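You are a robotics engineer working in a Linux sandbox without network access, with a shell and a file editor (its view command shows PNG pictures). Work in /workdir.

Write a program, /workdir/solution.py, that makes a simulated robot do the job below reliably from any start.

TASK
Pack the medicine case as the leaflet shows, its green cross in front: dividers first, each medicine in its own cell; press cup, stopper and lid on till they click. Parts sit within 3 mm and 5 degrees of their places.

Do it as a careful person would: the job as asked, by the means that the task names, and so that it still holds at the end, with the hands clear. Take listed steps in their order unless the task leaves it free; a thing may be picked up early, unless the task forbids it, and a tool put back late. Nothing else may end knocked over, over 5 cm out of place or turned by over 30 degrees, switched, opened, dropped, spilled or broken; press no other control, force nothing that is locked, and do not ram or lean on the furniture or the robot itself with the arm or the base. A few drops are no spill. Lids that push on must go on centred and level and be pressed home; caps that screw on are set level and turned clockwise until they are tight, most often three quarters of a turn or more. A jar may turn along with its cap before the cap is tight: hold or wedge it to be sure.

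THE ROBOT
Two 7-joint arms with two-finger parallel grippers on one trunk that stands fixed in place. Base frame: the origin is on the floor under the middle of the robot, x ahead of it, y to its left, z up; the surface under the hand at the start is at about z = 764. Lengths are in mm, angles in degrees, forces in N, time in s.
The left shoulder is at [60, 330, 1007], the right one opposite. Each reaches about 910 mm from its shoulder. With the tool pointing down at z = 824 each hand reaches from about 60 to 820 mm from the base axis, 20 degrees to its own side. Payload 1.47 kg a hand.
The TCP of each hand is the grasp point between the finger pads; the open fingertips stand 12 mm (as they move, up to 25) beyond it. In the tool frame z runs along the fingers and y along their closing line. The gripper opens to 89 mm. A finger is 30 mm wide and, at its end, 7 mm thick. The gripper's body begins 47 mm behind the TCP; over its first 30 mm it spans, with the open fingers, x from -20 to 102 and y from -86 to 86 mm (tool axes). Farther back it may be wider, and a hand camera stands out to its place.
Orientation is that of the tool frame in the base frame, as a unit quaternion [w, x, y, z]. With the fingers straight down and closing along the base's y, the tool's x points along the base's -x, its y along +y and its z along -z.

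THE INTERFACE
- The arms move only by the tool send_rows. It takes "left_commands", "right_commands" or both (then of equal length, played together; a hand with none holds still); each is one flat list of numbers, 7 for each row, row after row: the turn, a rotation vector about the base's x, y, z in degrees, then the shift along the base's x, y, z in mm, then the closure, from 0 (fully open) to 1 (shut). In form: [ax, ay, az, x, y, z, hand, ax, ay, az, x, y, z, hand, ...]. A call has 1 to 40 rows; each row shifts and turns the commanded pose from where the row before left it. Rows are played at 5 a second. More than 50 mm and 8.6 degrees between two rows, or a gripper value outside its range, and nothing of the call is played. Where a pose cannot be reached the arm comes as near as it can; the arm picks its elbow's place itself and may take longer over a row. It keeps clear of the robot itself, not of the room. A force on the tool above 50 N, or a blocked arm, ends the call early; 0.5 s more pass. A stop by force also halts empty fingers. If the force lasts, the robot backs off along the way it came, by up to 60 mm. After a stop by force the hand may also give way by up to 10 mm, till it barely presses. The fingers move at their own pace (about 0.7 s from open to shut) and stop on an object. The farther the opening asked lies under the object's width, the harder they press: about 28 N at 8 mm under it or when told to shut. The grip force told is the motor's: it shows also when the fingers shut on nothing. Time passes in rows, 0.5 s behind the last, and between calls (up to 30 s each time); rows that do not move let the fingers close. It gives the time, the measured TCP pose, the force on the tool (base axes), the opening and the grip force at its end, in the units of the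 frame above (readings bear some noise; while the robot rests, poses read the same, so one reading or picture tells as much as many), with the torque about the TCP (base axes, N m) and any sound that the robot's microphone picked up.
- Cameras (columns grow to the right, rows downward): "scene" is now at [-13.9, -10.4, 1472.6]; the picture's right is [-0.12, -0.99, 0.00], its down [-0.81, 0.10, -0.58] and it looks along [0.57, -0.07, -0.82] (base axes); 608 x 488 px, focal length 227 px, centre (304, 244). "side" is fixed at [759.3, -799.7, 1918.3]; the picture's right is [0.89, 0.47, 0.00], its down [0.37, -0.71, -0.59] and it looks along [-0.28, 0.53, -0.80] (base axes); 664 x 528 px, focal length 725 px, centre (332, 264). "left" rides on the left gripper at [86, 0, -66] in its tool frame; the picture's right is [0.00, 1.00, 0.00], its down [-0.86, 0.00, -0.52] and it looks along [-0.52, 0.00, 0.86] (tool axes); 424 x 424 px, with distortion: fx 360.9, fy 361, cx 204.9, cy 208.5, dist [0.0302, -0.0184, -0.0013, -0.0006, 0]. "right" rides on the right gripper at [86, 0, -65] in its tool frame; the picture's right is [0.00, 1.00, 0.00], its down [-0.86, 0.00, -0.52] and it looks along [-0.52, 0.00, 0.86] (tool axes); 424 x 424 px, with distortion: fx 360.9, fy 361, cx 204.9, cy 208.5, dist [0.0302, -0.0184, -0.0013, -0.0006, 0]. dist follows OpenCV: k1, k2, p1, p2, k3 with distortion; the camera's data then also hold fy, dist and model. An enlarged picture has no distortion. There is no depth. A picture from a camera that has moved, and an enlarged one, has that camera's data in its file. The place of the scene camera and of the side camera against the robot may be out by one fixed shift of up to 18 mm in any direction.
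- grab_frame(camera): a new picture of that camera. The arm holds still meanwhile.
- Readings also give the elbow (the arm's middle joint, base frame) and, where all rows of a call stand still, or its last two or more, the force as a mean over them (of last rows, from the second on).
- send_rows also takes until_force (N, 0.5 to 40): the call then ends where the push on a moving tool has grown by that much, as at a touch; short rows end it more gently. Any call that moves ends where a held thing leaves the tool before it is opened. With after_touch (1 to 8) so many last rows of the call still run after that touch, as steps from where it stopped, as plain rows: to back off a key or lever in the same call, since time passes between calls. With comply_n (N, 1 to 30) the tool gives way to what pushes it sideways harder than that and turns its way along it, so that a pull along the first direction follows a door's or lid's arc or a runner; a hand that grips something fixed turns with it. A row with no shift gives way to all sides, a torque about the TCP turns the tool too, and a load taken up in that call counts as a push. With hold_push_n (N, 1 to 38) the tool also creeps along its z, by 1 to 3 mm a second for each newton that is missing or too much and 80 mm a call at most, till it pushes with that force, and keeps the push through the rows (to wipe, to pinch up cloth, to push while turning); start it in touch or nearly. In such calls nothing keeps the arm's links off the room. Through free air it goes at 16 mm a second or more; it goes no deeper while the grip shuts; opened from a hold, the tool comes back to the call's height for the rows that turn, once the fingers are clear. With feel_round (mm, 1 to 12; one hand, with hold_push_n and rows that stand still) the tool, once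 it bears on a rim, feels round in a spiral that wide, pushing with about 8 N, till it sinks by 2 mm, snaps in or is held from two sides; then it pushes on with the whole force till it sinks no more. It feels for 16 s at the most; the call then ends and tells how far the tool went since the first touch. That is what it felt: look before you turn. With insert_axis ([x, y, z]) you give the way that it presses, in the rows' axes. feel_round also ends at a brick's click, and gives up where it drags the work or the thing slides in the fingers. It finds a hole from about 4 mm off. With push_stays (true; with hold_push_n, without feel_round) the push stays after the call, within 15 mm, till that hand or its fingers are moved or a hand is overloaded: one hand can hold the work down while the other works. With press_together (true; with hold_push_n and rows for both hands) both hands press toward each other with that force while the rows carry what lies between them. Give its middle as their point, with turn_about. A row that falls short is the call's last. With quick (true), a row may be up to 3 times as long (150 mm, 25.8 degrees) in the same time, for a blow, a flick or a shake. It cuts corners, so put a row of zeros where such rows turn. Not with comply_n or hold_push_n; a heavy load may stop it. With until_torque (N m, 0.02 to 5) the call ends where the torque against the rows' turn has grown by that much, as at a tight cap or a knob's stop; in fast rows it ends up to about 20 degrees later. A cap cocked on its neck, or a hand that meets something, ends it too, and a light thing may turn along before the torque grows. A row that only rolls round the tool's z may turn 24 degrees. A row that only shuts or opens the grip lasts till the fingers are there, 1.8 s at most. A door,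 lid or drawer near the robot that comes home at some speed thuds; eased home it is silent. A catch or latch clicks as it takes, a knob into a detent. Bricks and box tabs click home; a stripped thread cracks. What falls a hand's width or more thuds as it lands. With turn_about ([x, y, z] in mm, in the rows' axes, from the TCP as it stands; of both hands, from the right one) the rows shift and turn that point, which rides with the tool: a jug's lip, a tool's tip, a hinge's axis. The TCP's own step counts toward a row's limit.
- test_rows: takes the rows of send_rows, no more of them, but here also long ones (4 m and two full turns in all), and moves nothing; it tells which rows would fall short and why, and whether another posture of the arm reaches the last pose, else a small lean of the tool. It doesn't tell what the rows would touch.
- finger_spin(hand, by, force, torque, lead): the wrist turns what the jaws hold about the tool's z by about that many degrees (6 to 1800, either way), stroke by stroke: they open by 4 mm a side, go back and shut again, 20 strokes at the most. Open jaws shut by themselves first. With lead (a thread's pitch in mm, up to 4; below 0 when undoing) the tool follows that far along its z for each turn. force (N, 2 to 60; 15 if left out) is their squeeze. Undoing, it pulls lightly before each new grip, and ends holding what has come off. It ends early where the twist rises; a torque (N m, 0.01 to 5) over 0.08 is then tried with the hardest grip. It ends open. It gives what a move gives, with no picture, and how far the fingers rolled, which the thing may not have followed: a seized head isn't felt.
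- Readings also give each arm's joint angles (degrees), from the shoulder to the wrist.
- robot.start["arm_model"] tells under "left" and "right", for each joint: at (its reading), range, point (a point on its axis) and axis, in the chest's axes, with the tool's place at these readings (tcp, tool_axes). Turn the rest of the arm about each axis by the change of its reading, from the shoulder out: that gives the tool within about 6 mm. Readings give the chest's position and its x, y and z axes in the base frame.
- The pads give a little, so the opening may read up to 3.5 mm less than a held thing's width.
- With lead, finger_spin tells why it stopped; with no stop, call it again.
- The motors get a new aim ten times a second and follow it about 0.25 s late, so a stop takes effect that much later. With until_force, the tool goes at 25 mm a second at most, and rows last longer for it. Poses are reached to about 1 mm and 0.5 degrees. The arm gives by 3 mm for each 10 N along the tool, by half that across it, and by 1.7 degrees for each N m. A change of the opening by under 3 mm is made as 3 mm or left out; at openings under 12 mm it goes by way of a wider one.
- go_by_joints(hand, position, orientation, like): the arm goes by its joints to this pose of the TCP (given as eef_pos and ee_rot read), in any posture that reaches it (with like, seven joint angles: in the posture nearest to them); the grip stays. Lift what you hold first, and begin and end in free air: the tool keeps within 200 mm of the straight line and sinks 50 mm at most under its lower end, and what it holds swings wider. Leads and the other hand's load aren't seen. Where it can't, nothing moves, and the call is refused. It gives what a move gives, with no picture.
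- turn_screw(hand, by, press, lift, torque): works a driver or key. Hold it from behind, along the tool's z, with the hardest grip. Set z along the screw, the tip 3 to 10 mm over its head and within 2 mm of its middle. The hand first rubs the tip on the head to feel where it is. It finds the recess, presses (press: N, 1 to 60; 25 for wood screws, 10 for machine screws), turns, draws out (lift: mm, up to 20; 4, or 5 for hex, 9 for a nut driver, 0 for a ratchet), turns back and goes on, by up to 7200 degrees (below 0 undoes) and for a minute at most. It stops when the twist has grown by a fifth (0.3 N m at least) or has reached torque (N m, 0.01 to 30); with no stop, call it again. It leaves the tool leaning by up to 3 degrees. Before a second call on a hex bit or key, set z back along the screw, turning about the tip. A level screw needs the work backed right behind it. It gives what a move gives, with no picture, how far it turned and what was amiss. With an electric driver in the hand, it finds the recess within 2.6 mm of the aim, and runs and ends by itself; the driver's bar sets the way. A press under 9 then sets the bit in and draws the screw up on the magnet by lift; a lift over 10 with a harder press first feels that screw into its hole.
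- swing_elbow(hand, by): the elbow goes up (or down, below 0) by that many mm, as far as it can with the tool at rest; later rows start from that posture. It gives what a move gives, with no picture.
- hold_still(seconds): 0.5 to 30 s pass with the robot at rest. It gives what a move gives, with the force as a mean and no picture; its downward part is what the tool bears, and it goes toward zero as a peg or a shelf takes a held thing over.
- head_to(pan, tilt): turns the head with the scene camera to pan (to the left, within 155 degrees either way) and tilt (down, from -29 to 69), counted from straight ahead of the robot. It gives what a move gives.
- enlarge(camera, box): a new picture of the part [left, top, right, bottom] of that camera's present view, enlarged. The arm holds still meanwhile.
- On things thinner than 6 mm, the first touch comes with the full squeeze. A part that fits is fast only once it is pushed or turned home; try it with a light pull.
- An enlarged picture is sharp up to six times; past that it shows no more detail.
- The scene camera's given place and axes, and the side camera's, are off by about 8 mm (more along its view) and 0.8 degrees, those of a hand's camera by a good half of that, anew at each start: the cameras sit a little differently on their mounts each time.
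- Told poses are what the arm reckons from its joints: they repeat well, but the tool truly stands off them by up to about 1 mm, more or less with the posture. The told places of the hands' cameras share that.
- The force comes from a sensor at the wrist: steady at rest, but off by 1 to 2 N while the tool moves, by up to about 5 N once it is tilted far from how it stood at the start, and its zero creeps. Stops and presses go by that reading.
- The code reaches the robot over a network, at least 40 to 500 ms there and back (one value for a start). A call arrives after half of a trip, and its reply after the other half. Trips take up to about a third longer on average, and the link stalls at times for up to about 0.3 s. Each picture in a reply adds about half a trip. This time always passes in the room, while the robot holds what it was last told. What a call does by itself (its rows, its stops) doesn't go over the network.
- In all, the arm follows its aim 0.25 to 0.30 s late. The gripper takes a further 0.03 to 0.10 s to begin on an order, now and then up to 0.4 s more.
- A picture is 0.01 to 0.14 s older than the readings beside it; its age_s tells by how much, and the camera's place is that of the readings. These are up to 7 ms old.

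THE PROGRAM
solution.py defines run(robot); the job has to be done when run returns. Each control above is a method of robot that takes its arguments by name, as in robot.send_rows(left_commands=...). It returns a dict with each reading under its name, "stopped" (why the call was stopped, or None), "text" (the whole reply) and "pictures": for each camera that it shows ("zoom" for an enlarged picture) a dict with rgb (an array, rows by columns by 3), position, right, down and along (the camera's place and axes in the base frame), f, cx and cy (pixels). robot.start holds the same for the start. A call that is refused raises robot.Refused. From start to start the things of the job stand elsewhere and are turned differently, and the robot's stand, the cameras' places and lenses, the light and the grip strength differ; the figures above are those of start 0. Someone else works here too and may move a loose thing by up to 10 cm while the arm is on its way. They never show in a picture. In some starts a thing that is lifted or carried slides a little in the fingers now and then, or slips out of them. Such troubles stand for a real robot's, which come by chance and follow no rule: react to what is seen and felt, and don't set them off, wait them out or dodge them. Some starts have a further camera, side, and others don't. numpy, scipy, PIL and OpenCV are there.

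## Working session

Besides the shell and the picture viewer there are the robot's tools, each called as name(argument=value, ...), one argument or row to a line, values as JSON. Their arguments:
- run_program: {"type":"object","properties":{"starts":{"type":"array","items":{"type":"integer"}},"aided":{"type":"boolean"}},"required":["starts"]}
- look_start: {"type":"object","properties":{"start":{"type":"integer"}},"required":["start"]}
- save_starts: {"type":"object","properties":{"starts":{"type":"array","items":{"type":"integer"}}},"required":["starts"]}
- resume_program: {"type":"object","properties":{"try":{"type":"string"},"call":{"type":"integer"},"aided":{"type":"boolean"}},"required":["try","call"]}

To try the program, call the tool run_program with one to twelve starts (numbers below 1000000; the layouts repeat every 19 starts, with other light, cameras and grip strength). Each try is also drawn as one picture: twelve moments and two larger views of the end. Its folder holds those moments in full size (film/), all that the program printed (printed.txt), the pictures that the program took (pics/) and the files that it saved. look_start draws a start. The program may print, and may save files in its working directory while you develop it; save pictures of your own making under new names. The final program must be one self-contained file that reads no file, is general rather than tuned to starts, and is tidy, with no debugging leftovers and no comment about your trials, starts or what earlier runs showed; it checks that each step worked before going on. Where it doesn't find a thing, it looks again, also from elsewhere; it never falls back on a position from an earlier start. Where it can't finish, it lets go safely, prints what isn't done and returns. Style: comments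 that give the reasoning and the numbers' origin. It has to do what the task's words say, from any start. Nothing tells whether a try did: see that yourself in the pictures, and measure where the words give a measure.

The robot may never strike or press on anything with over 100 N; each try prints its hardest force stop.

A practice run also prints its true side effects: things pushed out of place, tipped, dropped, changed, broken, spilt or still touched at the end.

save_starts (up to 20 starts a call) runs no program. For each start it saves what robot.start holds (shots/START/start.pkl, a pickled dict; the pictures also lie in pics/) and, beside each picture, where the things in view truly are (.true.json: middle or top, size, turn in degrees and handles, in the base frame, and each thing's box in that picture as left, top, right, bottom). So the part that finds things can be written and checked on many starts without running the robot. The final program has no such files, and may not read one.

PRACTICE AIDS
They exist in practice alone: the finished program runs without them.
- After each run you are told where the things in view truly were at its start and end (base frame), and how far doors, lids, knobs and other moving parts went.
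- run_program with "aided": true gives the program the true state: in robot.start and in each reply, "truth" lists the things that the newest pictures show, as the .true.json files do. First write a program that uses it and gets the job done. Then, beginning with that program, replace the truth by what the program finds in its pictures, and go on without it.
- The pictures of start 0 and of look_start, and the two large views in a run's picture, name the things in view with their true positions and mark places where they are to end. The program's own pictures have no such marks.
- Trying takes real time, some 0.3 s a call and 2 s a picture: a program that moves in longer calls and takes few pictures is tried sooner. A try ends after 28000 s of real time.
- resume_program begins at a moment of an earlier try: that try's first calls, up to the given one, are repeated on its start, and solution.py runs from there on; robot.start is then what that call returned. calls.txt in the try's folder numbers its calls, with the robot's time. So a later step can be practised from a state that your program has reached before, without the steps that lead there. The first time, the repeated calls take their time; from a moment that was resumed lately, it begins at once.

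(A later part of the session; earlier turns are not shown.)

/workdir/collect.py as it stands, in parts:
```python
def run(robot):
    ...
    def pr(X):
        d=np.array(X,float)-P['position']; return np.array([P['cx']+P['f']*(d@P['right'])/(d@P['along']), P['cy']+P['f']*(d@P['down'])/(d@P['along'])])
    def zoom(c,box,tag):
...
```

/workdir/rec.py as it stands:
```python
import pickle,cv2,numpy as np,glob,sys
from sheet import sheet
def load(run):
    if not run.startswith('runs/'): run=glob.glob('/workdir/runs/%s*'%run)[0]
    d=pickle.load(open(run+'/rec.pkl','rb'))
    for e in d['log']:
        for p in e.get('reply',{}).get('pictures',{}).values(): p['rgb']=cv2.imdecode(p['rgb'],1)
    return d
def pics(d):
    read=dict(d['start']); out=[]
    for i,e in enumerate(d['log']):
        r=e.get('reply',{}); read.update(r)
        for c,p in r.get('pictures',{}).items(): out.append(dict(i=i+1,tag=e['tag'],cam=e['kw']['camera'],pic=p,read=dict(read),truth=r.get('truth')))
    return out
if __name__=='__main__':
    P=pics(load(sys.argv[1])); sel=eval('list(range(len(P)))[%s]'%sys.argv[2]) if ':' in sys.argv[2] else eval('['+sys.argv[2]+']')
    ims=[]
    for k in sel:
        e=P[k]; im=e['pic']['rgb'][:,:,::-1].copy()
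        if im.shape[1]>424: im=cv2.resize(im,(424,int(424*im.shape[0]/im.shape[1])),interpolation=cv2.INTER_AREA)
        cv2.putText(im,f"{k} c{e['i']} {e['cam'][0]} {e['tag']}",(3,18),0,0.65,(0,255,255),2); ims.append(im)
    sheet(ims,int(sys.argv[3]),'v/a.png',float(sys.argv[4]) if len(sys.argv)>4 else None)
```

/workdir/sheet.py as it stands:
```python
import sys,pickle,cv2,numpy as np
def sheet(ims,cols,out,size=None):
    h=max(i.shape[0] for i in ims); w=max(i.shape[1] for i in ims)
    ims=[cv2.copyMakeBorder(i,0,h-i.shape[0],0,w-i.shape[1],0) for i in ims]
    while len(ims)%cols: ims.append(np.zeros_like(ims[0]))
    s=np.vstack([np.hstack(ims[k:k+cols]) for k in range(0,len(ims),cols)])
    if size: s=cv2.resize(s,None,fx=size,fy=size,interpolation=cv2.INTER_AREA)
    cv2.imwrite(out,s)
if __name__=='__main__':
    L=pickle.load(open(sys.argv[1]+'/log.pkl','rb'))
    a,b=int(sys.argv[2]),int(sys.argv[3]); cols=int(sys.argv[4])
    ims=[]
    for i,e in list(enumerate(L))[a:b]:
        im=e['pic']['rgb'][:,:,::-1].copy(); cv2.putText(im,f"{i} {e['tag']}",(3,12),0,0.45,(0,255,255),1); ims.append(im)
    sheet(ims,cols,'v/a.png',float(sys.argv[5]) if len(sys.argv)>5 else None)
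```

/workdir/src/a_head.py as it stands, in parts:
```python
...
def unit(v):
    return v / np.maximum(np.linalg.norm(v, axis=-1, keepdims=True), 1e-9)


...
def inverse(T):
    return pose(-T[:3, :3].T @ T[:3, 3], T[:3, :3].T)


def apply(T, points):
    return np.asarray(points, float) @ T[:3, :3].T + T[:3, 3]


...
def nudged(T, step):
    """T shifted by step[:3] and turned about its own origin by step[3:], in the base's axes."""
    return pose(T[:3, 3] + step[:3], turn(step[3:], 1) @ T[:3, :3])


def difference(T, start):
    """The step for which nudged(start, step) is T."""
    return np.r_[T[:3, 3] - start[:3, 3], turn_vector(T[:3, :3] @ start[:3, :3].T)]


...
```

run_program(
  starts=[19,24,25,26,28,29,33,35,36,34],
  aided=true,
)

```text
start 19: the program ran to its end; ended at 177 s after 92 calls; force stops 0; side effects: none; picture: runs/012_start19/film.png
truly, at the start (base frame, mm): long divider middle [535.0, 300.0, 789.0], turned -90.0 degrees; short divider middle [370.0, 220.0, 789.0], turned -90.0 degrees; short divider middle [415.0, 220.0, 789.0], turned -90.0 degrees; short divider middle [460.0, 220.0, 789.0], turned -90.0 degrees; cough syrup bottle middle [435.0, -334.0, 809.0], turned 59.0 degrees; gauze roll middle [329.0, -218.0, 803.0], turned 16.0 degrees; tablet tube middle [270.0, -287.0, 782.0], turned -90.0 degrees; plaster carton middle [398.0, -154.0, 804.0], turned -71.0 degrees; eye drop bottle middle [339.0, -108.0, 805.0], turned -80.0 degrees; saline carton middle [503.0, -386.0, 804.0], turned -167.0 degrees; lotion bottle middle [363.0, -475.0, 784.0], turned 180.0 degrees; balm jar middle [429.0, -223.0, 802.0], turned -107.0 degrees; dosing cup middle [736.0, -257.0, 774.0], turned 136.0 degrees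; tube stopper middle [552.0, -282.0, 782.0], turned 141.0 degrees; case lid middle [585.0, 10.0, 814.0], turned -90.0 degrees; medicine board middle [485.0, 10.0, 774.0], turned -90.0 degrees
truly, at the end (base frame, mm): long divider middle [535.0, 300.0, 789.0], turned -90.0 degrees; short divider middle [370.0, 220.0, 789.0], turned -90.0 degrees; short divider middle [415.0, 220.0, 789.0], turned -90.0 degrees; short divider middle [460.0, 220.0, 789.0], turned -90.0 degrees; cough syrup bottle middle [435.0, -334.0, 809.0], turned 59.0 degrees; gauze roll middle [329.0, -218.0, 803.0], turned 16.0 degrees; tablet tube middle [270.0, -287.0, 782.0], turned -90.0 degrees; plaster carton middle [398.0, -154.0, 804.0], turned -71.0 degrees; eye drop bottle middle [339.0, -108.0, 805.0], turned -80.0 degrees; saline carton middle [503.0, -386.0, 804.0], turned -167.0 degrees; lotion bottle middle [363.0, -475.0, 784.0], turned 180.0 degrees; balm jar middle [429.0, -223.0, 802.0], turned -107.0 degrees; dosing cup middle [736.0, -257.0, 774.0], turned 136.0 degrees; tube stopper middle [552.0, -282.0, 782.0], turned 141.0 degrees; case lid middle [585.0, 10.0, 814.0], turned -90.0 degrees
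truly, parts that move: right tool box catch turns from 0 (shut) to 100 (open) degrees: 0 at the start, 0 to 0 on the way, 0 at the end
wall 217 s, cpu 2 s, 92 calls, 43 pictures

start 24: the program ran to its end; ended at 183 s after 92 calls; force stops 0; side effects: none; picture: runs/012_start24/film.png
truly, at the start (base frame, mm): long divider middle [535.0, 200.0, 789.0], turned -90.0 degrees; short divider middle [370.0, 120.0, 789.0], turned -90.0 degrees; short divider middle [415.0, 120.0, 789.0], turned -90.0 degrees; short divider middle [460.0, 120.0, 789.0], turned -90.0 degrees; cough syrup bottle middle [448.0, -507.0, 809.0], turned 171.0 degrees; gauze roll middle [333.0, -382.0, 803.0], turned 43.0 degrees; tablet tube middle [485.0, -395.0, 801.0], turned -90.0 degrees; plaster carton middle [308.0, -213.0, 802.0], turned -117.0 degrees; eye drop bottle middle [357.0, -443.0, 805.0], turned -69.0 degrees; saline carton middle [424.0, -254.0, 804.0], turned -176.0 degrees; lotion bottle middle [348.0, -575.0, 784.0], turned 3.0 degrees; balm jar middle [334.0, -276.0, 802.0], turned -113.0 degrees; dosing cup middle [552.0, -348.0, 782.0], turned 1.0 degrees; tube stopper middle [657.0, -383.0, 780.0], turned -80.0 degrees; case lid middle [585.0, -90.0, 814.0], turned -90.0 degrees; medicine case middle [430.0, -90.0, 792.0], turned -90.0 degrees
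truly, at the end (base frame, mm): long divider middle [535.0, 200.0, 789.0], turned -90.0 degrees; short divider middle [370.0, 120.0, 789.0], turned -90.0 degrees; short divider middle [415.0, 120.0, 789.0], turned -90.0 degrees; short divider middle [460.0, 120.0, 789.0], turned -90.0 degrees; cough syrup bottle middle [448.0, -507.0, 809.0], turned 171.0 degrees; gauze roll middle [333.0, -382.0, 803.0], turned 43.0 degrees; tablet tube middle [485.0, -395.0, 801.0], turned -90.0 degrees; plaster carton middle [308.0, -213.0, 802.0], turned -117.0 degrees; eye drop bottle middle [357.0, -443.0, 805.0], turned -69.0 degrees; saline carton middle [424.0, -254.0, 804.0], turned -176.0 degrees; lotion bottle middle [348.0, -575.0, 784.0], turned 3.0 degrees; balm jar middle [334.0, -276.0, 802.0], turned -113.0 degrees; dosing cup middle [552.0, -348.0, 782.0], turned 1.0 degrees; tube stopper middle [657.0, -383.0, 780.0], turned -80.0 degrees; case lid middle [585.0, -90.0, 814.0], turned -90.0 degrees
truly, parts that move: right tool box catch turns from 0 (shut) to 100 (open) degrees: 0 at the start, 0 to 0 on the way, 0 at the end
wall 217 s, cpu 2 s, 92 calls, 43 pictures

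start 25: the program ran to its end; ended at 158 s after 99 calls; force stops 0; side effects: none; picture: runs/012_start25/film.png
truly, at the start (base frame, mm): long divider middle [685.0, 350.0, 789.0], turned -90.0 degrees; short divider middle [520.0, 270.0, 789.0], turned -90.0 degrees; short divider middle [565.0, 270.0, 789.0], turned -90.0 degrees; short divider middle [610.0, 270.0, 789.0], turned -90.0 degrees; cough syrup bottle middle [574.0, -159.0, 809.0], turned 105.0 degrees; gauze roll middle [488.0, -289.0, 803.0], turned -172.0 degrees; tablet tube middle [605.0, -251.0, 801.0], turned 80.0 degrees; plaster carton middle [668.0, -115.0, 804.0], turned -113.0 degrees; eye drop bottle middle [481.0, -204.0, 805.0], turned 59.0 degrees; saline carton middle [458.0, -54.0, 802.0], turned 140.0 degrees; lotion bottle middle [549.0, -418.0, 784.0], turned -178.0 degrees; balm jar middle [649.0, -181.0, 802.0], turned 147.0 degrees; dosing cup middle [761.0, -204.0, 782.0], turned -8.0 degrees; tube stopper middle [772.0, -100.0, 782.0], turned -165.0 degrees; case lid middle [735.0, 60.0, 814.0], turned -90.0 degrees; medicine case middle [580.0, 60.0, 792.0], turned -90.0 degrees
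truly, at the end (base frame, mm): long divider middle [685.0, 350.0, 789.0], turned -90.0 degrees; short divider middle [520.0, 270.0, 789.0], turned -90.0 degrees; short divider middle [565.0, 270.0, 789.0], turned -90.0 degrees; short divider middle [610.0, 270.0, 789.0], turned -90.0 degrees; cough syrup bottle middle [574.0, -159.0, 809.0], turned 105.0 degrees; gauze roll middle [488.0, -289.0, 803.0], turned -172.0 degrees; tablet tube middle [605.0, -251.0, 801.0], turned 80.0 degrees; plaster carton middle [668.0, -115.0, 804.0], turned -113.0 degrees; eye drop bottle middle [481.0, -204.0, 805.0], turned 59.0 degrees; saline carton middle [458.0, -54.0, 802.0], turned 140.0 degrees; lotion bottle middle [549.0, -418.0, 784.0], turned -178.0 degrees; balm jar middle [649.0, -181.0, 802.0], turned 147.0 degrees; dosing cup middle [761.0, -204.0, 782.0], turned -8.0 degrees; tube stopper middle [772.0, -100.0, 782.0], turned -165.0 degrees; case lid middle [735.0, 60.0, 814.0], turned -90.0 degrees
truly, parts that move: right tool box catch turns from 0 (shut) to 100 (open) degrees: 0 at the start, 0 to 0 on the way, 0 at the end
calib the right arm stopped: row 4 (row 4: the arm is stretched; short by 17.0 mm and 5.0 degrees) [-131.4  -62.7  106.5   28.3 -110.6  -82.7  164. ] [ 3.68781371e+01  1.93281005e+01  0.00000000e+00  9.16878657e+01
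 -8.94957629e-03  4.89837218e+01  7.78893640e-03]
calib the right arm stopped: row 4 (row 4: the arm is stretched; short by 5.0 mm and 7.0 degrees) [-136.1  -62.8  112.4   23.  -110.8  -85.8  145.9] [ 33.20409201  35.73270182   0.          62.08931032  14.94825364
  79.51548401 -81.06458135]
calib the right arm stopped: row 1 (row 1: the arm is stretched; short by 4.0 mm and 6.0 degrees) [-133.3  -63.2  104.9   28.1 -104.3  -86.8  142.2] [ 26.74200027  32.7626157    0.          68.67595874  25.53474741
  77.58855356 -90.49823596]
calib the right arm stopped: row 1 (row 1: the arm is stretched; short by 8.0 mm and 7.0 degrees) [-133.1  -63.1  105.    28.6 -104.2  -86.9  141.5] [ 39.53127533  42.44119787   0.          50.638004     4.77133435
  85.41224539 -72.66437319]
calib the right arm stopped: row 1 (row 1: the arm is stretched; short by 6.0 mm and 5.0 degrees) [-133.7  -63.9  102.4   28.  -100.9  -87.9  139.8] [ 20.32381741  32.63012495   0.          72.21719295  35.76744632
  78.76082957 -99.89175688]
no view calib
calib the right arm stopped: row 1 (row 1: the arm is stretched; short by 2.0 mm and 5.0 degrees) [-132.8  -63.5  102.7   30.1 -101.1  -87.9  137.2] [  38.73444873   32.17693986    0.           66.21591837    3.33775731
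   85.33917764 -138.52074148]
calib the right arm stopped: row 2 (row 2: the arm is stretched; short by 3.0 mm and 8.0 degrees) [-131.8  -65.5   94.7   30.5  -94.3  -90.8  129.3] [  43.60672732   19.34147017    0.           88.94078838   -3.92274901
   68.3288829  -131.9259943 ]
survey the right arm stopped: row 4 (row 4: the arm is stretched; short by 17.0 mm and 1.0 degrees) [-151.6  -58.    91.1   28.9  -97.2  -87.8  161.9] [ 1.38506351e+01  1.55659617e+01  0.00000000e+00  8.90896256e+01
 -1.12355851e-02  4.43411157e+01  9.23237597e-03]
survey the right arm stopped: row 3 (row 3: the arm is stretched; short by 16.0 mm and 2.0 degrees) [-164.2  -57.    99.2   26.6 -103.6  -82.4  164.1] [-8.19494338e-01  1.13375030e+01  0.00000000e+00  9.47546928e+01
 -1.13749455e-02  4.29048727e+01  9.86911425e-03]
wall 197 s, cpu 2 s, 99 calls, 42 pictures

start 26: the program ran to its end; ended at 159 s after 91 calls; force stops 0; side effects: none; picture: runs/012_start26/film.png
truly, at the start (base frame, mm): long divider middle [585.0, 350.0, 789.0], turned -90.0 degrees; short divider middle [420.0, 270.0, 789.0], turned -90.0 degrees; short divider middle [465.0, 270.0, 789.0], turned -90.0 degrees; short divider middle [510.0, 270.0, 789.0], turned -90.0 degrees; cough syrup bottle middle [558.0, -319.0, 809.0], turned 67.0 degrees; gauze roll middle [386.0, -36.0, 803.0], turned -79.0 degrees; tablet tube middle [469.0, -357.0, 801.0], turned -143.0 degrees; plaster carton middle [388.0, -261.0, 804.0], turned -110.0 degrees; eye drop bottle middle [515.0, -125.0, 805.0], turned -169.0 degrees; saline carton middle [545.0, -240.0, 804.0], turned -168.0 degrees; lotion bottle middle [381.0, -114.0, 810.0], turned 30.0 degrees; balm jar middle [458.0, -279.0,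 802.0], turned 82.0 degrees; dosing cup middle [706.0, -204.0, 780.0], turned -58.0 degrees; tube stopper middle [697.0, -115.0, 782.0], turned 45.0 degrees; case lid middle [635.0, 60.0, 814.0], turned -90.0 degrees; medicine case middle [480.0, 60.0, 792.0], turned -90.0 degrees
truly, at the end (base frame, mm): long divider middle [585.0, 350.0, 789.0], turned -90.0 degrees; short divider middle [420.0, 270.0, 789.0], turned -90.0 degrees; short divider middle [465.0, 270.0, 789.0], turned -90.0 degrees; short divider middle [510.0, 270.0, 789.0], turned -90.0 degrees; cough syrup bottle middle [558.0, -319.0, 809.0], turned 67.0 degrees; gauze roll middle [386.0, -36.0, 803.0], turned -79.0 degrees; tablet tube middle [469.0, -357.0, 801.0], turned -143.0 degrees; plaster carton middle [388.0, -261.0, 804.0], turned -110.0 degrees; eye drop bottle middle [515.0, -125.0, 805.0], turned -169.0 degrees; saline carton middle [545.0, -240.0, 804.0], turned -168.0 degrees; lotion bottle middle [381.0, -114.0, 810.0], turned 30.0 degrees; balm jar middle [458.0, -279.0, 802.0], turned 82.0 degrees; dosing cup middle [706.0, -204.0, 780.0], turned -58.0 degrees; tube stopper middle [697.0, -115.0, 782.0], turned 45.0 degrees; case lid middle [635.0, 60.0, 814.0], turned -90.0 degrees; yellow t-shirt middle [462.0, -750.0, 786.0], its own corners (two of the hem, then the upper outer ends) [[411.0, -773.0, 767.0], [466.0, -744.0, 766.0], [494.0, -812.0, 765.0], [418.0, -635.0, 765.0]], the middle of its top edge [507.0, -715.0, 766.0], 22% lying open
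truly, parts that move: right tool box catch turns from 0 (shut) to 100 (open) degrees: 0 at the start, 0 to 0 on the way, 0 at the end
wall 212 s, cpu 2 s, 91 calls, 43 pictures

start 28: the program ran to its end; ended at 202 s after 92 calls; force stops 0; side effects: none; picture: runs/012_start28/film.png
truly, at the start (base frame, mm): long divider middle [585.0, 250.0, 789.0], turned -90.0 degrees; short divider middle [420.0, 170.0, 789.0], turned -90.0 degrees; short divider middle [465.0, 170.0, 789.0], turned -90.0 degrees; short divider middle [510.0, 170.0, 789.0], turned -90.0 degrees; cough syrup bottle middle [397.0, -527.0, 784.0], turned -2.0 degrees; gauze roll middle [516.0, -190.0, 803.0], turned -135.0 degrees; tablet tube middle [447.0, -236.0, 801.0], turned 114.0 degrees; plaster carton middle [471.0, -312.0, 804.0], turned -13.0 degrees; eye drop bottle middle [465.0, -425.0, 805.0], turned -114.0 degrees; saline carton middle [382.0, -154.0, 804.0], turned -161.0 degrees; lotion bottle middle [374.0, -351.0, 810.0], turned -112.0 degrees; balm jar middle [382.0, -240.0, 802.0], turned 111.0 degrees; dosing cup middle [609.0, -372.0, 782.0], turned -72.0 degrees; tube stopper middle [745.0, -327.0, 774.0], turned -46.0 degrees; case lid middle [635.0, -40.0, 814.0], turned -90.0 degrees; medicine case middle [480.0, -40.0, 792.0], turned -90.0 degrees
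truly, at the end (base frame, mm): long divider middle [585.0, 250.0, 789.0], turned -90.0 degrees; short divider middle [420.0, 170.0, 789.0], turned -90.0 degrees; short divider middle [465.0, 170.0, 789.0], turned -90.0 degrees; short divider middle [510.0, 170.0, 789.0], turned -90.0 degrees; cough syrup bottle middle [397.0, -527.0, 784.0], turned -2.0 degrees; gauze roll middle [516.0, -190.0, 803.0], turned -135.0 degrees; tablet tube middle [447.0, -236.0, 801.0], turned 114.0 degrees; plaster carton middle [471.0, -312.0, 804.0], turned -13.0 degrees; eye drop bottle middle [465.0, -425.0, 805.0], turned -114.0 degrees; saline carton middle [382.0, -154.0, 804.0], turned -161.0 degrees; lotion bottle middle [374.0, -351.0, 810.0], turned -112.0 degrees; balm jar middle [382.0, -240.0, 802.0], turned 111.0 degrees; dosing cup middle [609.0, -372.0, 782.0], turned -72.0 degrees; tube stopper middle [745.0, -327.0, 774.0], turned -46.0 degrees; case lid middle [635.0, -40.0, 814.0], turned -90.0 degrees
truly, parts that move: right tool box catch turns from 0 (shut) to 100 (open) degrees: 0 at the start, 0 to 0 on the way, 0 at the end
wall 235 s, cpu 2 s, 92 calls, 43 pictures

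start 29: the program ran to its end; ended at 159 s after 92 calls; force stops 0; side effects: none; picture: runs/012_start29/film.png
truly, at the start (base frame, mm): long divider middle [535.0, 200.0, 789.0], turned -90.0 degrees; short divider middle [370.0, 120.0, 789.0], turned -90.0 degrees; short divider middle [415.0, 120.0, 789.0], turned -90.0 degrees; short divider middle [460.0, 120.0, 789.0], turned -90.0 degrees; cough syrup bottle middle [352.0, -273.0, 809.0], turned -52.0 degrees; gauze roll middle [337.0, -207.0, 803.0], turned -16.0 degrees; tablet tube middle [338.0, -439.0, 801.0], turned 69.0 degrees; plaster carton middle [499.0, -317.0, 804.0], turned -21.0 degrees; eye drop bottle middle [403.0, -564.0, 781.0], turned -2.0 degrees; saline carton middle [453.0, -239.0, 804.0], turned 122.0 degrees; lotion bottle middle [621.0, -493.0, 810.0], turned 27.0 degrees; balm jar middle [372.0, -346.0, 802.0], turned -38.0 degrees; dosing cup middle [685.0, -370.0, 774.0], turned -117.0 degrees; tube stopper middle [535.0, -240.0, 782.0], turned -46.0 degrees; case lid middle [585.0, -90.0, 814.0], turned -90.0 degrees; medicine case middle [430.0, -90.0, 792.0], turned -90.0 degrees
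truly, at the end (base frame, mm): long divider middle [535.0, 200.0, 789.0], turned -90.0 degrees; short divider middle [370.0, 120.0, 789.0], turned -90.0 degrees; short divider middle [415.0, 120.0, 789.0], turned -90.0 degrees; short divider middle [460.0, 120.0, 789.0], turned -90.0 degrees; cough syrup bottle middle [352.0, -273.0, 809.0], turned -52.0 degrees; gauze roll middle [337.0, -207.0, 803.0], turned -16.0 degrees; tablet tube middle [338.0, -439.0, 801.0], turned 69.0 degrees; plaster carton middle [499.0, -317.0, 804.0], turned -21.0 degrees; eye drop bottle middle [403.0, -564.0, 781.0], turned -2.0 degrees; saline carton middle [453.0, -239.0, 804.0], turned 122.0 degrees; lotion bottle middle [621.0, -493.0, 810.0], turned 27.0 degrees; balm jar middle [372.0, -346.0, 802.0], turned -38.0 degrees; dosing cup middle [685.0, -370.0, 774.0], turned -117.0 degrees; tube stopper middle [535.0, -240.0, 782.0], turned -46.0 degrees; case lid middle [585.0, -90.0, 814.0], turned -90.0 degrees
truly, parts that move: right tool box catch turns from 0 (shut) to 100 (open) degrees: 0 at the start, 0 to 0 on the way, 0 at the end
wall 217 s, cpu 2 s, 92 calls, 43 pictures

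start 33: the program ran to its end; ended at 178 s after 92 calls; force stops 0; side effects: none; picture: runs/012_start33/film.png
truly, at the start (base frame, mm): long divider middle [685.0, 250.0, 789.0], turned -90.0 degrees; short divider middle [520.0, 170.0, 789.0], turned -90.0 degrees; short divider middle [565.0, 170.0, 789.0], turned -90.0 degrees; short divider middle [610.0, 170.0, 789.0], turned -90.0 degrees; cough syrup bottle middle [476.0, -283.0, 809.0], turned 140.0 degrees; gauze roll middle [562.0, -179.0, 803.0], turned -110.0 degrees; tablet tube middle [591.0, -419.0, 801.0], turned 121.0 degrees; plaster carton middle [552.0, -238.0, 804.0], turned 80.0 degrees; eye drop bottle middle [424.0, -352.0, 781.0], turned 86.0 degrees; saline carton middle [453.0, -130.0, 801.0], turned -97.0 degrees; lotion bottle middle [472.0, -436.0, 810.0], turned -106.0 degrees; balm jar middle [549.0, -347.0, 802.0], turned 60.0 degrees; dosing cup middle [808.0, -290.0, 779.0], turned -132.0 degrees; tube stopper middle [765.0, -190.0, 782.0], turned 21.0 degrees; case lid middle [735.0, -40.0, 814.0], turned -90.0 degrees; medicine case middle [580.0, -40.0, 792.0], turned -90.0 degrees
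truly, at the end (base frame, mm): long divider middle [685.0, 250.0, 789.0], turned -90.0 degrees; short divider middle [520.0, 170.0, 789.0], turned -90.0 degrees; short divider middle [565.0, 170.0, 789.0], turned -90.0 degrees; short divider middle [610.0, 170.0, 789.0], turned -90.0 degrees; cough syrup bottle middle [476.0, -283.0, 809.0], turned 140.0 degrees; gauze roll middle [562.0, -179.0, 803.0], turned -110.0 degrees; tablet tube middle [591.0, -419.0, 801.0], turned 121.0 degrees; plaster carton middle [552.0, -238.0, 804.0], turned 80.0 degrees; eye drop bottle middle [424.0, -352.0, 781.0], turned 86.0 degrees; saline carton middle [453.0, -130.0, 801.0], turned -97.0 degrees; lotion bottle middle [472.0, -436.0, 810.0], turned -106.0 degrees; balm jar middle [549.0, -347.0, 802.0], turned 60.0 degrees; dosing cup middle [808.0, -290.0, 779.0], turned -132.0 degrees; tube stopper middle [765.0, -190.0, 782.0], turned 21.0 degrees; case lid middle [735.0, -40.0, 814.0], turned -90.0 degrees
truly, parts that move: right tool box catch turns from 0 (shut) to 100 (open) degrees: 0 at the start, 0 to 0 on the way, 0 at the end
wall 230 s, cpu 2 s, 92 calls, 43 pictures

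start 35: the program ran to its end; ended at 151 s after 92 calls; force stops 0; side effects: none; picture: runs/012_start35/film.png
truly, at the start (base frame, mm): long divider middle [735.0, 300.0, 789.0], turned -90.0 degrees; short divider middle [570.0, 220.0, 789.0], turned -90.0 degrees; short divider middle [615.0, 220.0, 789.0], turned -90.0 degrees; short divider middle [660.0, 220.0, 789.0], turned -90.0 degrees; cough syrup bottle middle [605.0, -310.0, 809.0], turned -128.0 degrees; gauze roll middle [628.0, -164.0, 803.0], turned 86.0 degrees; tablet tube middle [526.0, -261.0, 801.0], turned -135.0 degrees; plaster carton middle [685.0, -225.0, 804.0], turned 0.0 degrees; eye drop bottle middle [607.0, -247.0, 805.0], turned 110.0 degrees; saline carton middle [685.0, -155.0, 804.0], turned 0.0 degrees; lotion bottle middle [564.0, -473.0, 784.0], turned -3.0 degrees; balm jar middle [539.0, -193.0, 802.0], turned -54.0 degrees; dosing cup middle [828.0, -151.0, 782.0], turned 164.0 degrees; tube stopper middle [748.0, -263.0, 782.0], turned 100.0 degrees; case lid middle [785.0, 10.0, 814.0], turned -90.0 degrees; yellow t-shirt middle [612.0, -800.0, 786.0], its own corners (two of the hem, then the upper outer ends) [[561.0, -823.0, 767.0], [616.0, -794.0, 766.0], [644.0, -862.0, 765.0], [568.0, -685.0, 765.0]], the middle of its top edge [657.0, -765.0, 766.0], 22% lying open
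truly, at the end (base frame, mm): long divider middle [735.0, 300.0, 789.0], turned -90.0 degrees; short divider middle [570.0, 220.0, 789.0], turned -90.0 degrees; short divider middle [615.0, 220.0, 789.0], turned -90.0 degrees; short divider middle [660.0, 220.0, 789.0], turned -90.0 degrees; cough syrup bottle middle [605.0, -310.0, 809.0], turned -128.0 degrees; gauze roll middle [628.0, -164.0, 803.0], turned 86.0 degrees; tablet tube middle [526.0, -261.0, 801.0], turned -135.0 degrees; plaster carton middle [685.0, -225.0, 804.0], turned 0.0 degrees; eye drop bottle middle [607.0, -247.0, 805.0], turned 110.0 degrees; saline carton middle [685.0, -155.0, 804.0], turned 0.0 degrees; lotion bottle middle [564.0, -473.0, 784.0], turned -3.0 degrees; balm jar middle [539.0, -193.0, 802.0], turned -54.0 degrees; dosing cup middle [828.0, -151.0, 782.0], turned 164.0 degrees; tube stopper middle [748.0, -263.0, 782.0], turned 100.0 degrees; case lid middle [785.0, 10.0, 814.0], turned -90.0 degrees
truly, parts that move: right tool box catch turns from 0 (shut) to 100 (open) degrees: 0 at the start, 0 to 0 on the way, 0 at the end
wall 202 s, cpu 2 s, 92 calls, 43 pictures

start 36: the program ran to its end; ended at 184 s after 92 calls; force stops 0; side effects: none; picture: runs/012_start36/film.png
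truly, at the start (base frame, mm): long divider middle [635.0, 350.0, 789.0], turned -90.0 degrees; short divider middle [470.0, 270.0, 789.0], turned -90.0 degrees; short divider middle [515.0, 270.0, 789.0], turned -90.0 degrees; short divider middle [560.0, 270.0, 789.0], turned -90.0 degrees; cough syrup bottle middle [600.0, -352.0, 809.0], turned 72.0 degrees; gauze roll middle [429.0, -289.0, 803.0], turned 62.0 degrees; tablet tube middle [555.0, -282.0, 801.0], turned 136.0 degrees; plaster carton middle [405.0, -89.0, 801.0], turned 127.0 degrees; eye drop bottle middle [494.0, -92.0, 805.0], turned -95.0 degrees; saline carton middle [503.0, -156.0, 804.0], turned -98.0 degrees; lotion bottle middle [526.0, -417.0, 784.0], turned 178.0 degrees; balm jar middle [435.0, -164.0, 802.0], turned 51.0 degrees; dosing cup middle [749.0, -239.0, 782.0], turned 16.0 degrees; tube stopper middle [723.0, -147.0, 782.0], turned 77.0 degrees; case lid middle [685.0, 60.0, 814.0], turned -90.0 degrees; medicine case middle [530.0, 60.0, 792.0], turned -90.0 degrees
truly, at the end (base frame, mm): long divider middle [635.0, 350.0, 789.0], turned -90.0 degrees; short divider middle [470.0, 270.0, 789.0], turned -90.0 degrees; short divider middle [515.0, 270.0, 789.0], turned -90.0 degrees; short divider middle [560.0, 270.0, 789.0], turned -90.0 degrees; cough syrup bottle middle [600.0, -352.0, 809.0], turned 72.0 degrees; gauze roll middle [429.0, -289.0, 803.0], turned 62.0 degrees; tablet tube middle [555.0, -282.0, 801.0], turned 136.0 degrees; plaster carton middle [405.0, -89.0, 801.0], turned 127.0 degrees; eye drop bottle middle [494.0, -92.0, 805.0], turned -95.0 degrees; saline carton middle [503.0, -156.0, 804.0], turned -98.0 degrees; lotion bottle middle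 [526.0, -417.0, 784.0], turned 178.0 degrees; balm jar middle [435.0, -164.0, 802.0], turned 51.0 degrees; dosing cup middle [749.0, -239.0, 782.0], turned 16.0 degrees; tube stopper middle [723.0, -147.0, 782.0], turned 77.0 degrees; case lid middle [685.0, 60.0, 814.0], turned -90.0 degrees
truly, parts that move: right tool box catch turns from 0 (shut) to 100 (open) degrees: 0 at the start, 0 to 0 on the way, 0 at the end
wall 220 s, cpu 2 s, 92 calls, 43 pictures

start 34: the program ran to its end; ended at 182 s after 92 calls; force stops 0; side effects: none; picture: runs/012_start34/film.png
truly, at the start (base frame, mm): long divider middle [735.0, 350.0, 789.0], turned -90.0 degrees; short divider middle [570.0, 270.0, 789.0], turned -90.0 degrees; short divider middle [615.0, 270.0, 789.0], turned -90.0 degrees; short divider middle [660.0, 270.0, 789.0], turned -90.0 degrees; cough syrup bottle middle [528.0, -244.0, 809.0], turned -99.0 degrees; gauze roll middle [620.0, -159.0, 803.0], turned 104.0 degrees; tablet tube middle [706.0, -231.0, 801.0], turned -178.0 degrees; plaster carton middle [678.0, -125.0, 804.0], turned -21.0 degrees; eye drop bottle middle [527.0, -344.0, 805.0], turned -152.0 degrees; saline carton middle [678.0, -339.0, 804.0], turned 165.0 degrees; lotion bottle middle [610.0, -244.0, 810.0], turned -30.0 degrees; balm jar middle [529.0, -150.0, 802.0], turned -174.0 degrees; dosing cup middle [840.0, -112.0, 782.0], turned -12.0 degrees; tube stopper middle [798.0, -166.0, 782.0], turned 30.0 degrees; case lid middle [785.0, 60.0, 814.0], turned -90.0 degrees; yellow t-shirt middle [612.0, -750.0, 786.0], its own corners (two of the hem, then the upper outer ends) [[561.0, -773.0, 767.0], [616.0, -744.0, 766.0], [644.0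, -812.0, 765.0], [568.0, -635.0, 765.0]], the middle of its top edge [657.0, -715.0, 766.0], 22% lying open
truly, at the end (base frame, mm): long divider middle [735.0, 350.0, 789.0], turned -90.0 degrees; short divider middle [570.0, 270.0, 789.0], turned -90.0 degrees; short divider middle [615.0, 270.0, 789.0], turned -90.0 degrees; short divider middle [660.0, 270.0, 789.0], turned -90.0 degrees; cough syrup bottle middle [528.0, -244.0, 809.0], turned -99.0 degrees; gauze roll middle [620.0, -159.0, 803.0], turned 104.0 degrees; tablet tube middle [706.0, -231.0, 801.0], turned -178.0 degrees; plaster carton middle [678.0, -125.0, 804.0], turned -21.0 degrees; eye drop bottle middle [527.0, -344.0, 805.0], turned -152.0 degrees; saline carton middle [678.0, -339.0, 804.0], turned 165.0 degrees; lotion bottle middle [610.0, -244.0, 810.0], turned -30.0 degrees; balm jar middle [529.0, -150.0, 802.0], turned -174.0 degrees; dosing cup middle [840.0, -112.0, 782.0], turned -12.0 degrees; tube stopper middle [798.0, -166.0, 782.0], turned 30.0 degrees; case lid middle [785.0, 60.0, 814.0], turned -90.0 degrees
truly, parts that move: right tool box catch turns from 0 (shut) to 100 (open) degrees: 0 at the start, 0 to 0 on the way, 0 at the end
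wall 224 s, cpu 2 s, 92 calls, 43 pictures
```

```bash
cd /workdir; ls runs
```

```text
002_start2
003_start3
004_start4
005_start13
006_start11
007_start12
008_start13
009_start13
010_start13
011_start20
012_start19
012_start24
012_start25
012_start26
012_start28
012_start29
012_start33
012_start34
012_start35
012_start36
```

```bash
cd /workdir; cat > src/b_shapes.py <<'E'

# ----------------------------------------------------------------------------- solid models

class Solid:
    """The convex hull of some points, kept as planes (normal, offset) and as edge samples."""

    def __init__(self, points, colour=None):
        self.points, self.colour = np.array(points, float), colour
        self.hull = ConvexHull(self.points)
        self.planes = np.unique(self.hull.equations.round(5), axis=0)
        self.middle = (self.points.min(0) + self.points.max(0)) / 2
        self.radius = np.linalg.norm(self.points - self.middle, axis=1).max()

    def distance(self, points):
        """Distance from the surface, below 0 inside; on the safe side near corners."""
        return (points @ self.planes[:, :3].T + self.planes[:, 3]).max(-1)

    def hides(self, eye, points, shrink):
        """Whether the solid, made smaller by `shrink`, lies between the eye and each point."""
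        at_eye = self.planes[:, :3] @ eye + self.planes[:, 3] + shrink
        slope = (points - eye) @ self.planes[:, :3].T
        crossing = -at_eye / np.where(np.abs(slope) < 1e-9, 1e-9, slope)
        enters = np.where(slope < 0, crossing, 0).max(1)
        leaves = np.where(slope >= 0, crossing, 1).min(1)
        return np.maximum(enters, 0) < np.minimum(leaves, 1)

    def edge_samples(self, spacing):
        """Rows of (point, direction, normal of one face, normal of the other)."""
        normals, rows = self.hull.equations[:, :3], []
        for face, (corners, others) in enumerate(zip(self.hull.simplices, self.hull.neighbors)):
            for k, other in enumerate(others):
                if other > face and normals[face] @ normals[other] < 0.9999:
                    a, b = self.points[np.delete(corners, k)]
                    count = max(1, round(np.linalg.norm(b - a) / spacing))
                    rows += [np.r_[a + (b - a) * (i + 0.5) / count, unit(b - a),
                                   normals[face], normals[other]] for i in range(count)]
        return np.array(rows).reshape(-1, 4, 3)


def box(x, y, z, colour=None):
    """A box; each extent is a (from, to) pair, or a size about zero."""
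    spans = [s if isinstance(s, tuple) else (-s / 2, s / 2) for s in (x, y, z)]
    return Solid(list(itertools.product(*spans)), colour)


def lathe(profile, colour=None, sides=40):
    """A solid of revolution about z, from its (radius, height) points."""
    around = np.arange(sides) * 2 * math.pi / sides
    return Solid([(r * math.cos(a), r * math.sin(a), z) for r, z in profile for a in around], colour)


def plate(outline, colour, thickness=3.0):
    """A flat solid in the y-z plane, from its (y, z) corners."""
    return Solid([(x, y, z) for y, z in outline for x in (-thickness / 2, thickness / 2)], colour)


class Shape:
    """A part's model: convex solids, with the origin under the middle of its foot."""

    def __init__(self, *solids, spacing=2.5, see_through=()):
        self.solids = solids
        self.opaque = [s for s in solids if s not in see_through]
        self.points = np.vstack([s.points for s in solids])
        self.height = self.points[:, 2].max()
        self.middle = (self.points.min(0) + self.points.max(0)) / 2
        self.radius = np.linalg.norm(self.points - self.middle, axis=1).max()
        samples = [s.edge_samples(spacing) for s in self.opaque]
        colours = np.concatenate([[s.colour] * len(e) for s, e in zip(self.opaque, samples)])
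        samples = np.vstack(samples)
        # Where two solids meet flush there is no edge to see: of the four quarters round a
        # square edge, an even number is then filled.
        p, _, a, b = samples.transpose(1, 0, 2)
        filled = sum(self.distance(p + 0.2 * (i * a + j * b), self.opaque) < 0
                     for i in (-1, 1) for j in (-1, 1))
        real = (np.abs((a * b).sum(1)) > 0.1) | (filled % 2 == 1)
        self.samples, self.colours = samples[real], colours[real]

    def distance(self, points, solids=None):
        return np.min([s.distance(points) for s in solids or self.solids], axis=0)

    def edges(self, eye):
        """Creases and outlines that face the eye: point, direction, way out, outline's colour."""
        p, along, a, b = self.samples.transpose(1, 0, 2)
        sight = unit(eye - p)
        faces_a, faces_b = (a * sight).sum(1) > 0, (b * sight).sum(1) > 0
        outline = faces_a != faces_b
        keep = outline | (faces_a & faces_b & ((a * b).sum(1) < 0.9))
        return p[keep], along[keep], unit(a + b)[keep], np.where(outline, self.colours, None)[keep]

E
cat > src/c_vision.py <<'E'

# ------------------------------------------------------------------------------------ seeing

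class Camera:
    """What is learnt about one camera: its true seat on its mount, and its colour cast."""

    def __init__(self, name):
        self.name, self.correction, self.white = name, np.eye(4), np.ones(3)


class View:
    """One undistorted picture with its camera's pose, and the (shape, pose) of the grippers."""

    def __init__(self, picture, camera, grippers=()):
        self.camera, self.grippers = camera, list(grippers)
        self.rgb = picture["rgb"].astype(np.float32)
        axes = np.array([picture["right"], picture["down"], picture["along"]]).T
        self.told = pose(picture["position"], Rotation.from_matrix(axes).as_matrix())
        self.f, self.centre = picture["f"], np.array([picture["cx"], picture["cy"]]) - 0.5
        self.size = np.array(self.rgb.shape[1::-1])
        # In logarithms an edge is as strong in shade as in light.
        self.log = cv2.GaussianBlur(np.log(self.rgb + 14), (0, 0), 0.8)
        self.masks = {}

    @property
    def pose(self):
        return self.told @ self.camera.correction

    def project(self, points, camera_pose=None):
        q = apply(inverse(self.pose if camera_pose is None else camera_pose), points)
        return self.centre + self.f * q[..., :2] / np.maximum(q[..., 2:], 1)

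    def on_level(self, pixels, z):
        """Where the rays through these pixels meet the height z."""
        pixels = np.asarray(pixels, float)
        rays = np.c_[(pixels - self.centre) / self.f, np.ones(len(pixels))] @ self.pose[:3, :3].T
        return self.pose[:3, 3] + rays * (z - self.pose[2, 3]) / np.minimum(rays[:, 2:], -0.01)

    def pixels_per_mm(self, point):
        return self.f / max(apply(inverse(self.pose), point)[2], 1)

    def contains(self, pixels, border=0):
        return ((pixels >= border) & (pixels <= self.size - 1 - border)).all(-1)

    def mask(self, colour):
        if colour not in self.masks:
            self.masks[colour] = colour_mask(self, colour)
        return self.masks[colour]

    def silhouette(self, shape, T, solids=None):
        image = np.zeros(self.rgb.shape[:2], np.uint8)
        for solid in solids or shape.solids:
            corners = np.clip(self.project(apply(T, solid.points)), -9000, 9000)
            cv2.fillConvexPoly(image, cv2.convexHull((corners * 8).astype(np.int32)), 1, shift=3)
        return image > 0

    def hidden(self, points, things, shrink):
        """Which of the points lie behind one of the (shape, pose) things."""
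        hidden = np.zeros(len(points), bool)
        for shape, T in things:
            eye, local = apply(inverse(T), self.pose[:3, 3]), apply(inverse(T), points)
            sight = unit(local - eye)
            for solid in shape.opaque:
                near = np.linalg.norm(np.cross(solid.middle - eye, sight), axis=1) < solid.radius + 3
                near &= ~hidden
                if near.any():
                    hidden[near] = solid.hides(eye, local[near], shrink)
        return hidden


def sample(image, pixels):
    pixels = pixels.astype(np.float32)
    return cv2.remap(image, pixels[..., 0], pixels[..., 1], cv2.INTER_LINEAR,
                     borderMode=cv2.BORDER_REPLICATE)


def smooth_rows(rows, sigma):
    return cv2.GaussianBlur(rows, (2 * math.ceil(3 * sigma) + 1, 1), sigma,
                            borderType=cv2.BORDER_REPLICATE)


class Traces:
    """A model's visible edges in one view, and what the picture holds along a line across each.

    `strength[i, k]` tells how much the picture looks like an edge at `offsets[k]` pixels from the
    i-th edge point; `slopes[i]` how far that point moves across its edge as the pose is nudged.
    """

    def __init__(self, view, shape, T, others, reach):
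        self.view, self.scale = view, view.pixels_per_mm(apply(T, shape.middle))
        local, along, outward, colours = shape.edges(apply(inverse(T), view.pose[:3, 3]))
        points = apply(T, local)
        pixels = view.project(points)
        tangents = view.project(apply(T, local + along)) - pixels
        keep = view.contains(pixels, 3) & (np.linalg.norm(tangents, axis=1) > 0.15 * self.scale)
        keep[keep] = ~view.hidden(points[keep], [(shape, T)], 0.25)
        self.unhindered = int(keep.sum())
        keep[keep] = ~view.hidden(points[keep], list(others) + view.grippers, -0.7)
        self.local, self.points, self.pixels = local[keep], points[keep], pixels[keep]
        self.count, self.colours = int(keep.sum()), colours[keep]
        if not self.count:
            return
        tangents = unit(tangents[keep])
        normals = tangents[:, ::-1] * [1, -1]
        out = view.project(self.points + outward[keep] @ T[:3, :3].T) - self.pixels
        self.normals = normals * np.where((normals * out).sum(1) < 0, -1, 1)[:, None]
        self.half = int(reach * self.scale) + 6
        self.offsets = np.arange(-self.half, self.half + 1)
        self.line = self.pixels[:, None] + self.offsets[:, None] * self.normals[:, None]
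        span = float(np.clip(0.5 * self.scale, 0.8, 2.5))    # averaging along the edge, for grain
        profile = sum(sample(view.log, self.line + k * span * tangents[:, None])
                      for k in (-1, 0, 1)) / 3
        self.gradient = np.linalg.norm(np.gradient(profile, axis=1), axis=2)
        # Wood grain and shading are soft slopes: only what stands out from its flanks counts.
        crisp = self.gradient - cv2.erode(self.gradient, np.ones((1, 7), np.uint8))
        self.strength = (crisp / (crisp + 0.03)).astype(np.float32)
        about = apply(T, shape.middle)
        moves = [np.broadcast_to(axis, self.points.shape) for axis in (X, Y, Z)]
        moves += [np.cross(axis, self.points - about) * math.pi / 180 for axis in (X, Y, Z)]
        self.slopes = np.array([((view.project(self.points + 0.1 * m) - self.pixels)
                                 * self.normals).sum(1) * 10 for m in moves]).T

    def colour_steps(self, width):
        """High where the part's colour lies just inside an outline and not just outside it."""
        steps = np.zeros_like(self.strength)
        width = max(2, round(width * self.scale))
        kernel = np.r_[np.ones(width), 0, -np.ones(width)].astype(np.float32)[None] / width
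        for colour in set(self.colours) - {None}:
            rows = self.colours == colour
            steps[rows] = cv2.filter2D(sample(self.view.mask(colour), self.line[rows]), -1, kernel,
                                       borderType=cv2.BORDER_REPLICATE)
        return steps

    def nearest_edges(self, within):
        """For each point the offset (px) of the best edge about `within` mm of it, and its worth."""
        g = self.gradient
        peaks = np.zeros(g.shape, bool)
        peaks[:, 1:-1] = (g[:, 1:-1] >= g[:, :-2]) & (g[:, 1:-1] > g[:, 2:])
        worth = peaks * self.strength * np.exp(-0.5 * (self.offsets / self.pixels(within)) ** 2)
        rows, k = np.arange(self.count), np.clip(worth.argmax(1), 1, len(self.offsets) - 2)
        left, top, right = g[rows, k - 1], g[rows, k], g[rows, k + 1]
        fraction = np.clip((right - left) / (2 * (2 * top - left - right) + 1e-9), -0.5, 0.5)
        return self.offsets[k] + fraction, worth[rows, k]

E
python3 - <<'E'
s=open('/workdir/src/c_vision.py').read()
s=s.replace("self.offsets / self.pixels(within)","self.offsets / max(within * self.scale, 0.9)").replace("        worth = peaks * self.strength * np.exp(-0.5 * (self.offsets / max(within * self.scale, 0.9)) ** 2)","        nearness = np.exp(-0.5 * (self.offsets / max(within * self.scale, 0.9)) ** 2)\n        worth = peaks * self.strength * nearness")
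s+='''
def moved(shape, T, step):
    """T shifted by step[:3] and turned by step[3:] about the shape's middle."""
    about = apply(T, shape.middle)
    return nudged(pose(about), step) @ pose(-about) @ T


def fit(shape, T, views, freedom, others=(), search=True):
    """The pose near T at which the model's edges lie best on the pictures' edges, and how well.

    The columns of `freedom` (6 x n) are the steps by which T may be wrong. They are searched at
    random, ever more narrowly, for the best sum of edge and colour evidence; least squares on the
    nearest edges then finishes. The quality is the mean edge strength at the model's edges.
    """
    random, start = np.random.default_rng(0), T
    to_free = np.linalg.pinv(freedom)
    span = np.linalg.norm(freedom[:3], axis=0) + np.linalg.norm(freedom[3:], axis=0) * shape.radius / 80
    widest = span.max()

    def traces(reach):
        found = [Traces(view, shape, T, others, reach) for view in views]
        return [t for t in found if t.count > 5]

    def drift():
        return to_free @ np.r_[apply(T, shape.middle) - apply(start, shape.middle),
                               difference(T, start)[3:]]

    reach = widest
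    while search and reach > 0.9:
        seen = traces(1.6 * reach)
        if not seen:
            return T, 0.0
        best, spread = np.zeros(len(span)), np.minimum(1, reach / span)
        for narrowing in (1, 0.5, 0.25):
            blur = max(reach * narrowing / 7, 0.2)
            tries = best + random.uniform(-1, 1, (700, len(span))) * spread * narrowing
            tries[0] = best
            score = -0.01 * ((tries + drift()) ** 2).sum(1)
            for t in seen:
                rows = np.arange(0, t.count, 1 + t.count // 220)
                width = max(blur * t.scale, 0.6)
                edges = cv2.dilate(t.strength, np.ones((1, 2 * int(width) + 1), np.uint8))
                evidence = smooth_rows(edges, width) + t.colour_steps(4 * blur)
                k = np.rint(tries @ (t.slopes[rows] @ freedom).T).astype(int) + t.half
                score += evidence[rows, np.clip(k, 0, 2 * t.half)].mean(1) / len(seen)
            best = tries[score.argmax()]
        T = moved(shape, T, freedom @ best)
        reach *= 0.45
    for within in (0.9, 0.6, 0.4, 0.3):
        seen = traces(3 * within)
        if not seen:
            return T, 0.0
        A, b = [np.eye(len(span))], [-drift()]
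        for t in seen:
            offset, worth = t.nearest_edges(within)
            weight = np.sqrt(worth) / max(0.4 * t.scale, 0.7)
            A.append(t.slopes @ freedom * weight[:, None])
            b.append(offset * weight)
        T = moved(shape, T, freedom @ np.linalg.lstsq(np.vstack(A), np.concatenate(b), rcond=None)[0])
    seen = traces(1)
    worth = [t.nearest_edges(0.4)[1] for t in seen]
    return T, float(np.concatenate(worth).mean()) if seen else 0.0


def free(shift, rise, tilt, yaw):
    """Freedom for `fit`, in the base's axes; what is given as 0 is held fixed."""
    steps = np.diag([shift, shift, rise, tilt, tilt, yaw]).astype(float)
    return steps[:, steps.any(0)]

'''
open('/workdir/src/c_vision.py','w').write(s)
E
cat > vt.py <<'E'
# offline helpers
from rec import *
import time
np.set_printoptions(precision=2,suppress=True,linewidth=160)
def draw(view,shape,T,im=None,others=(),k=1,col=(0,255,0)):
    if im is None: im=cv2.resize(np.clip((view.rgb[:,:,::-1]/255)**0.75*255,0,255).astype(np.uint8),None,fx=k,fy=k,interpolation=cv2.INTER_CUBIC)
    t=Traces(view,shape,T,others,1)
    if t.count:
        o,w=t.nearest_edges(0.4)
        for p,ww in zip(t.pixels,w): cv2.circle(im,tuple(np.rint(((p+0.5)*k-0.5)*8).astype(int)),8,col if ww>0.25 else (0,0,255),-1,shift=3)
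    return im
def truths(d):
    T={}
    for r in [d['start']]+[e.get('reply',{}) for e in d['log']]:
        for t in r.get('truth') or []:
            if t['name']=='short divider': T.setdefault('shorts',{})[round(t['centre'][0]/5)]=t
            T.setdefault(t['name'],t)
    T['K']=np.array(T['long divider']['centre'])-[105,290,17]
    return T
RUNS=sorted(glob.glob('/workdir/runs/01[12]_*'))
E
cat > t3.py <<'E'
for f in ['a_head','b_shapes','c_vision']: exec(open(f'src/{f}.py').read())
exec(open('vt.py').read())
def colour_mask(view,colour):
    r=view.log; s=r.max(2)-r.min(2)
    return np.clip((0.35-s)/0.15,0,1).astype(np.float32)
CASE=Shape(box(112,206,(0,4),'white'),box((-56,-53),206,(4,40),'white'),box((53,56),206,(4,40),'white'),box(106,(-103,-100),(4,40),'white'),box(106,(100,103),(4,40),'white'),spacing=4)
ims=[]
for run in RUNS[:3]:
    d=load(run); Tt=truths(d); P=pics(d); K=pose(Tt['K'])
    for e in P:
        if e['tag']=='calib':
            v=View(e['pic'],Camera(e['cam'])); t0=time.time()
            T,q=fit(CASE,K,[v],free(12,10,1,2)); T,q=fit(CASE,T,[v],free(1,2,1,1))
            print(run[-7:],e['cam'],difference(T,K),'%.2f %.2fs'%(q,time.time()-t0))
            if len(ims)<3: ims.append(draw(v,CASE,T,k=1.5))
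sheet(ims,3,'v/a.png')
E
python3 t3.py | head -24
```

```text
Traceback (most recent call last):
  File "/workdir/t3.py", line 9, in <module>
    d=load(run); Tt=truths(d); P=pics(d); K=pose(Tt['K'])
  File "/workdir/rec.py", line 4, in load
    if not run.startswith('runs/'): run=glob.glob('/workdir/runs/%s*'%run)[0]
                                        ~~~~~~~~~~~~~~~~~~~~~~~~~~~~~~~~~~^^^
IndexError: list index out of range
```

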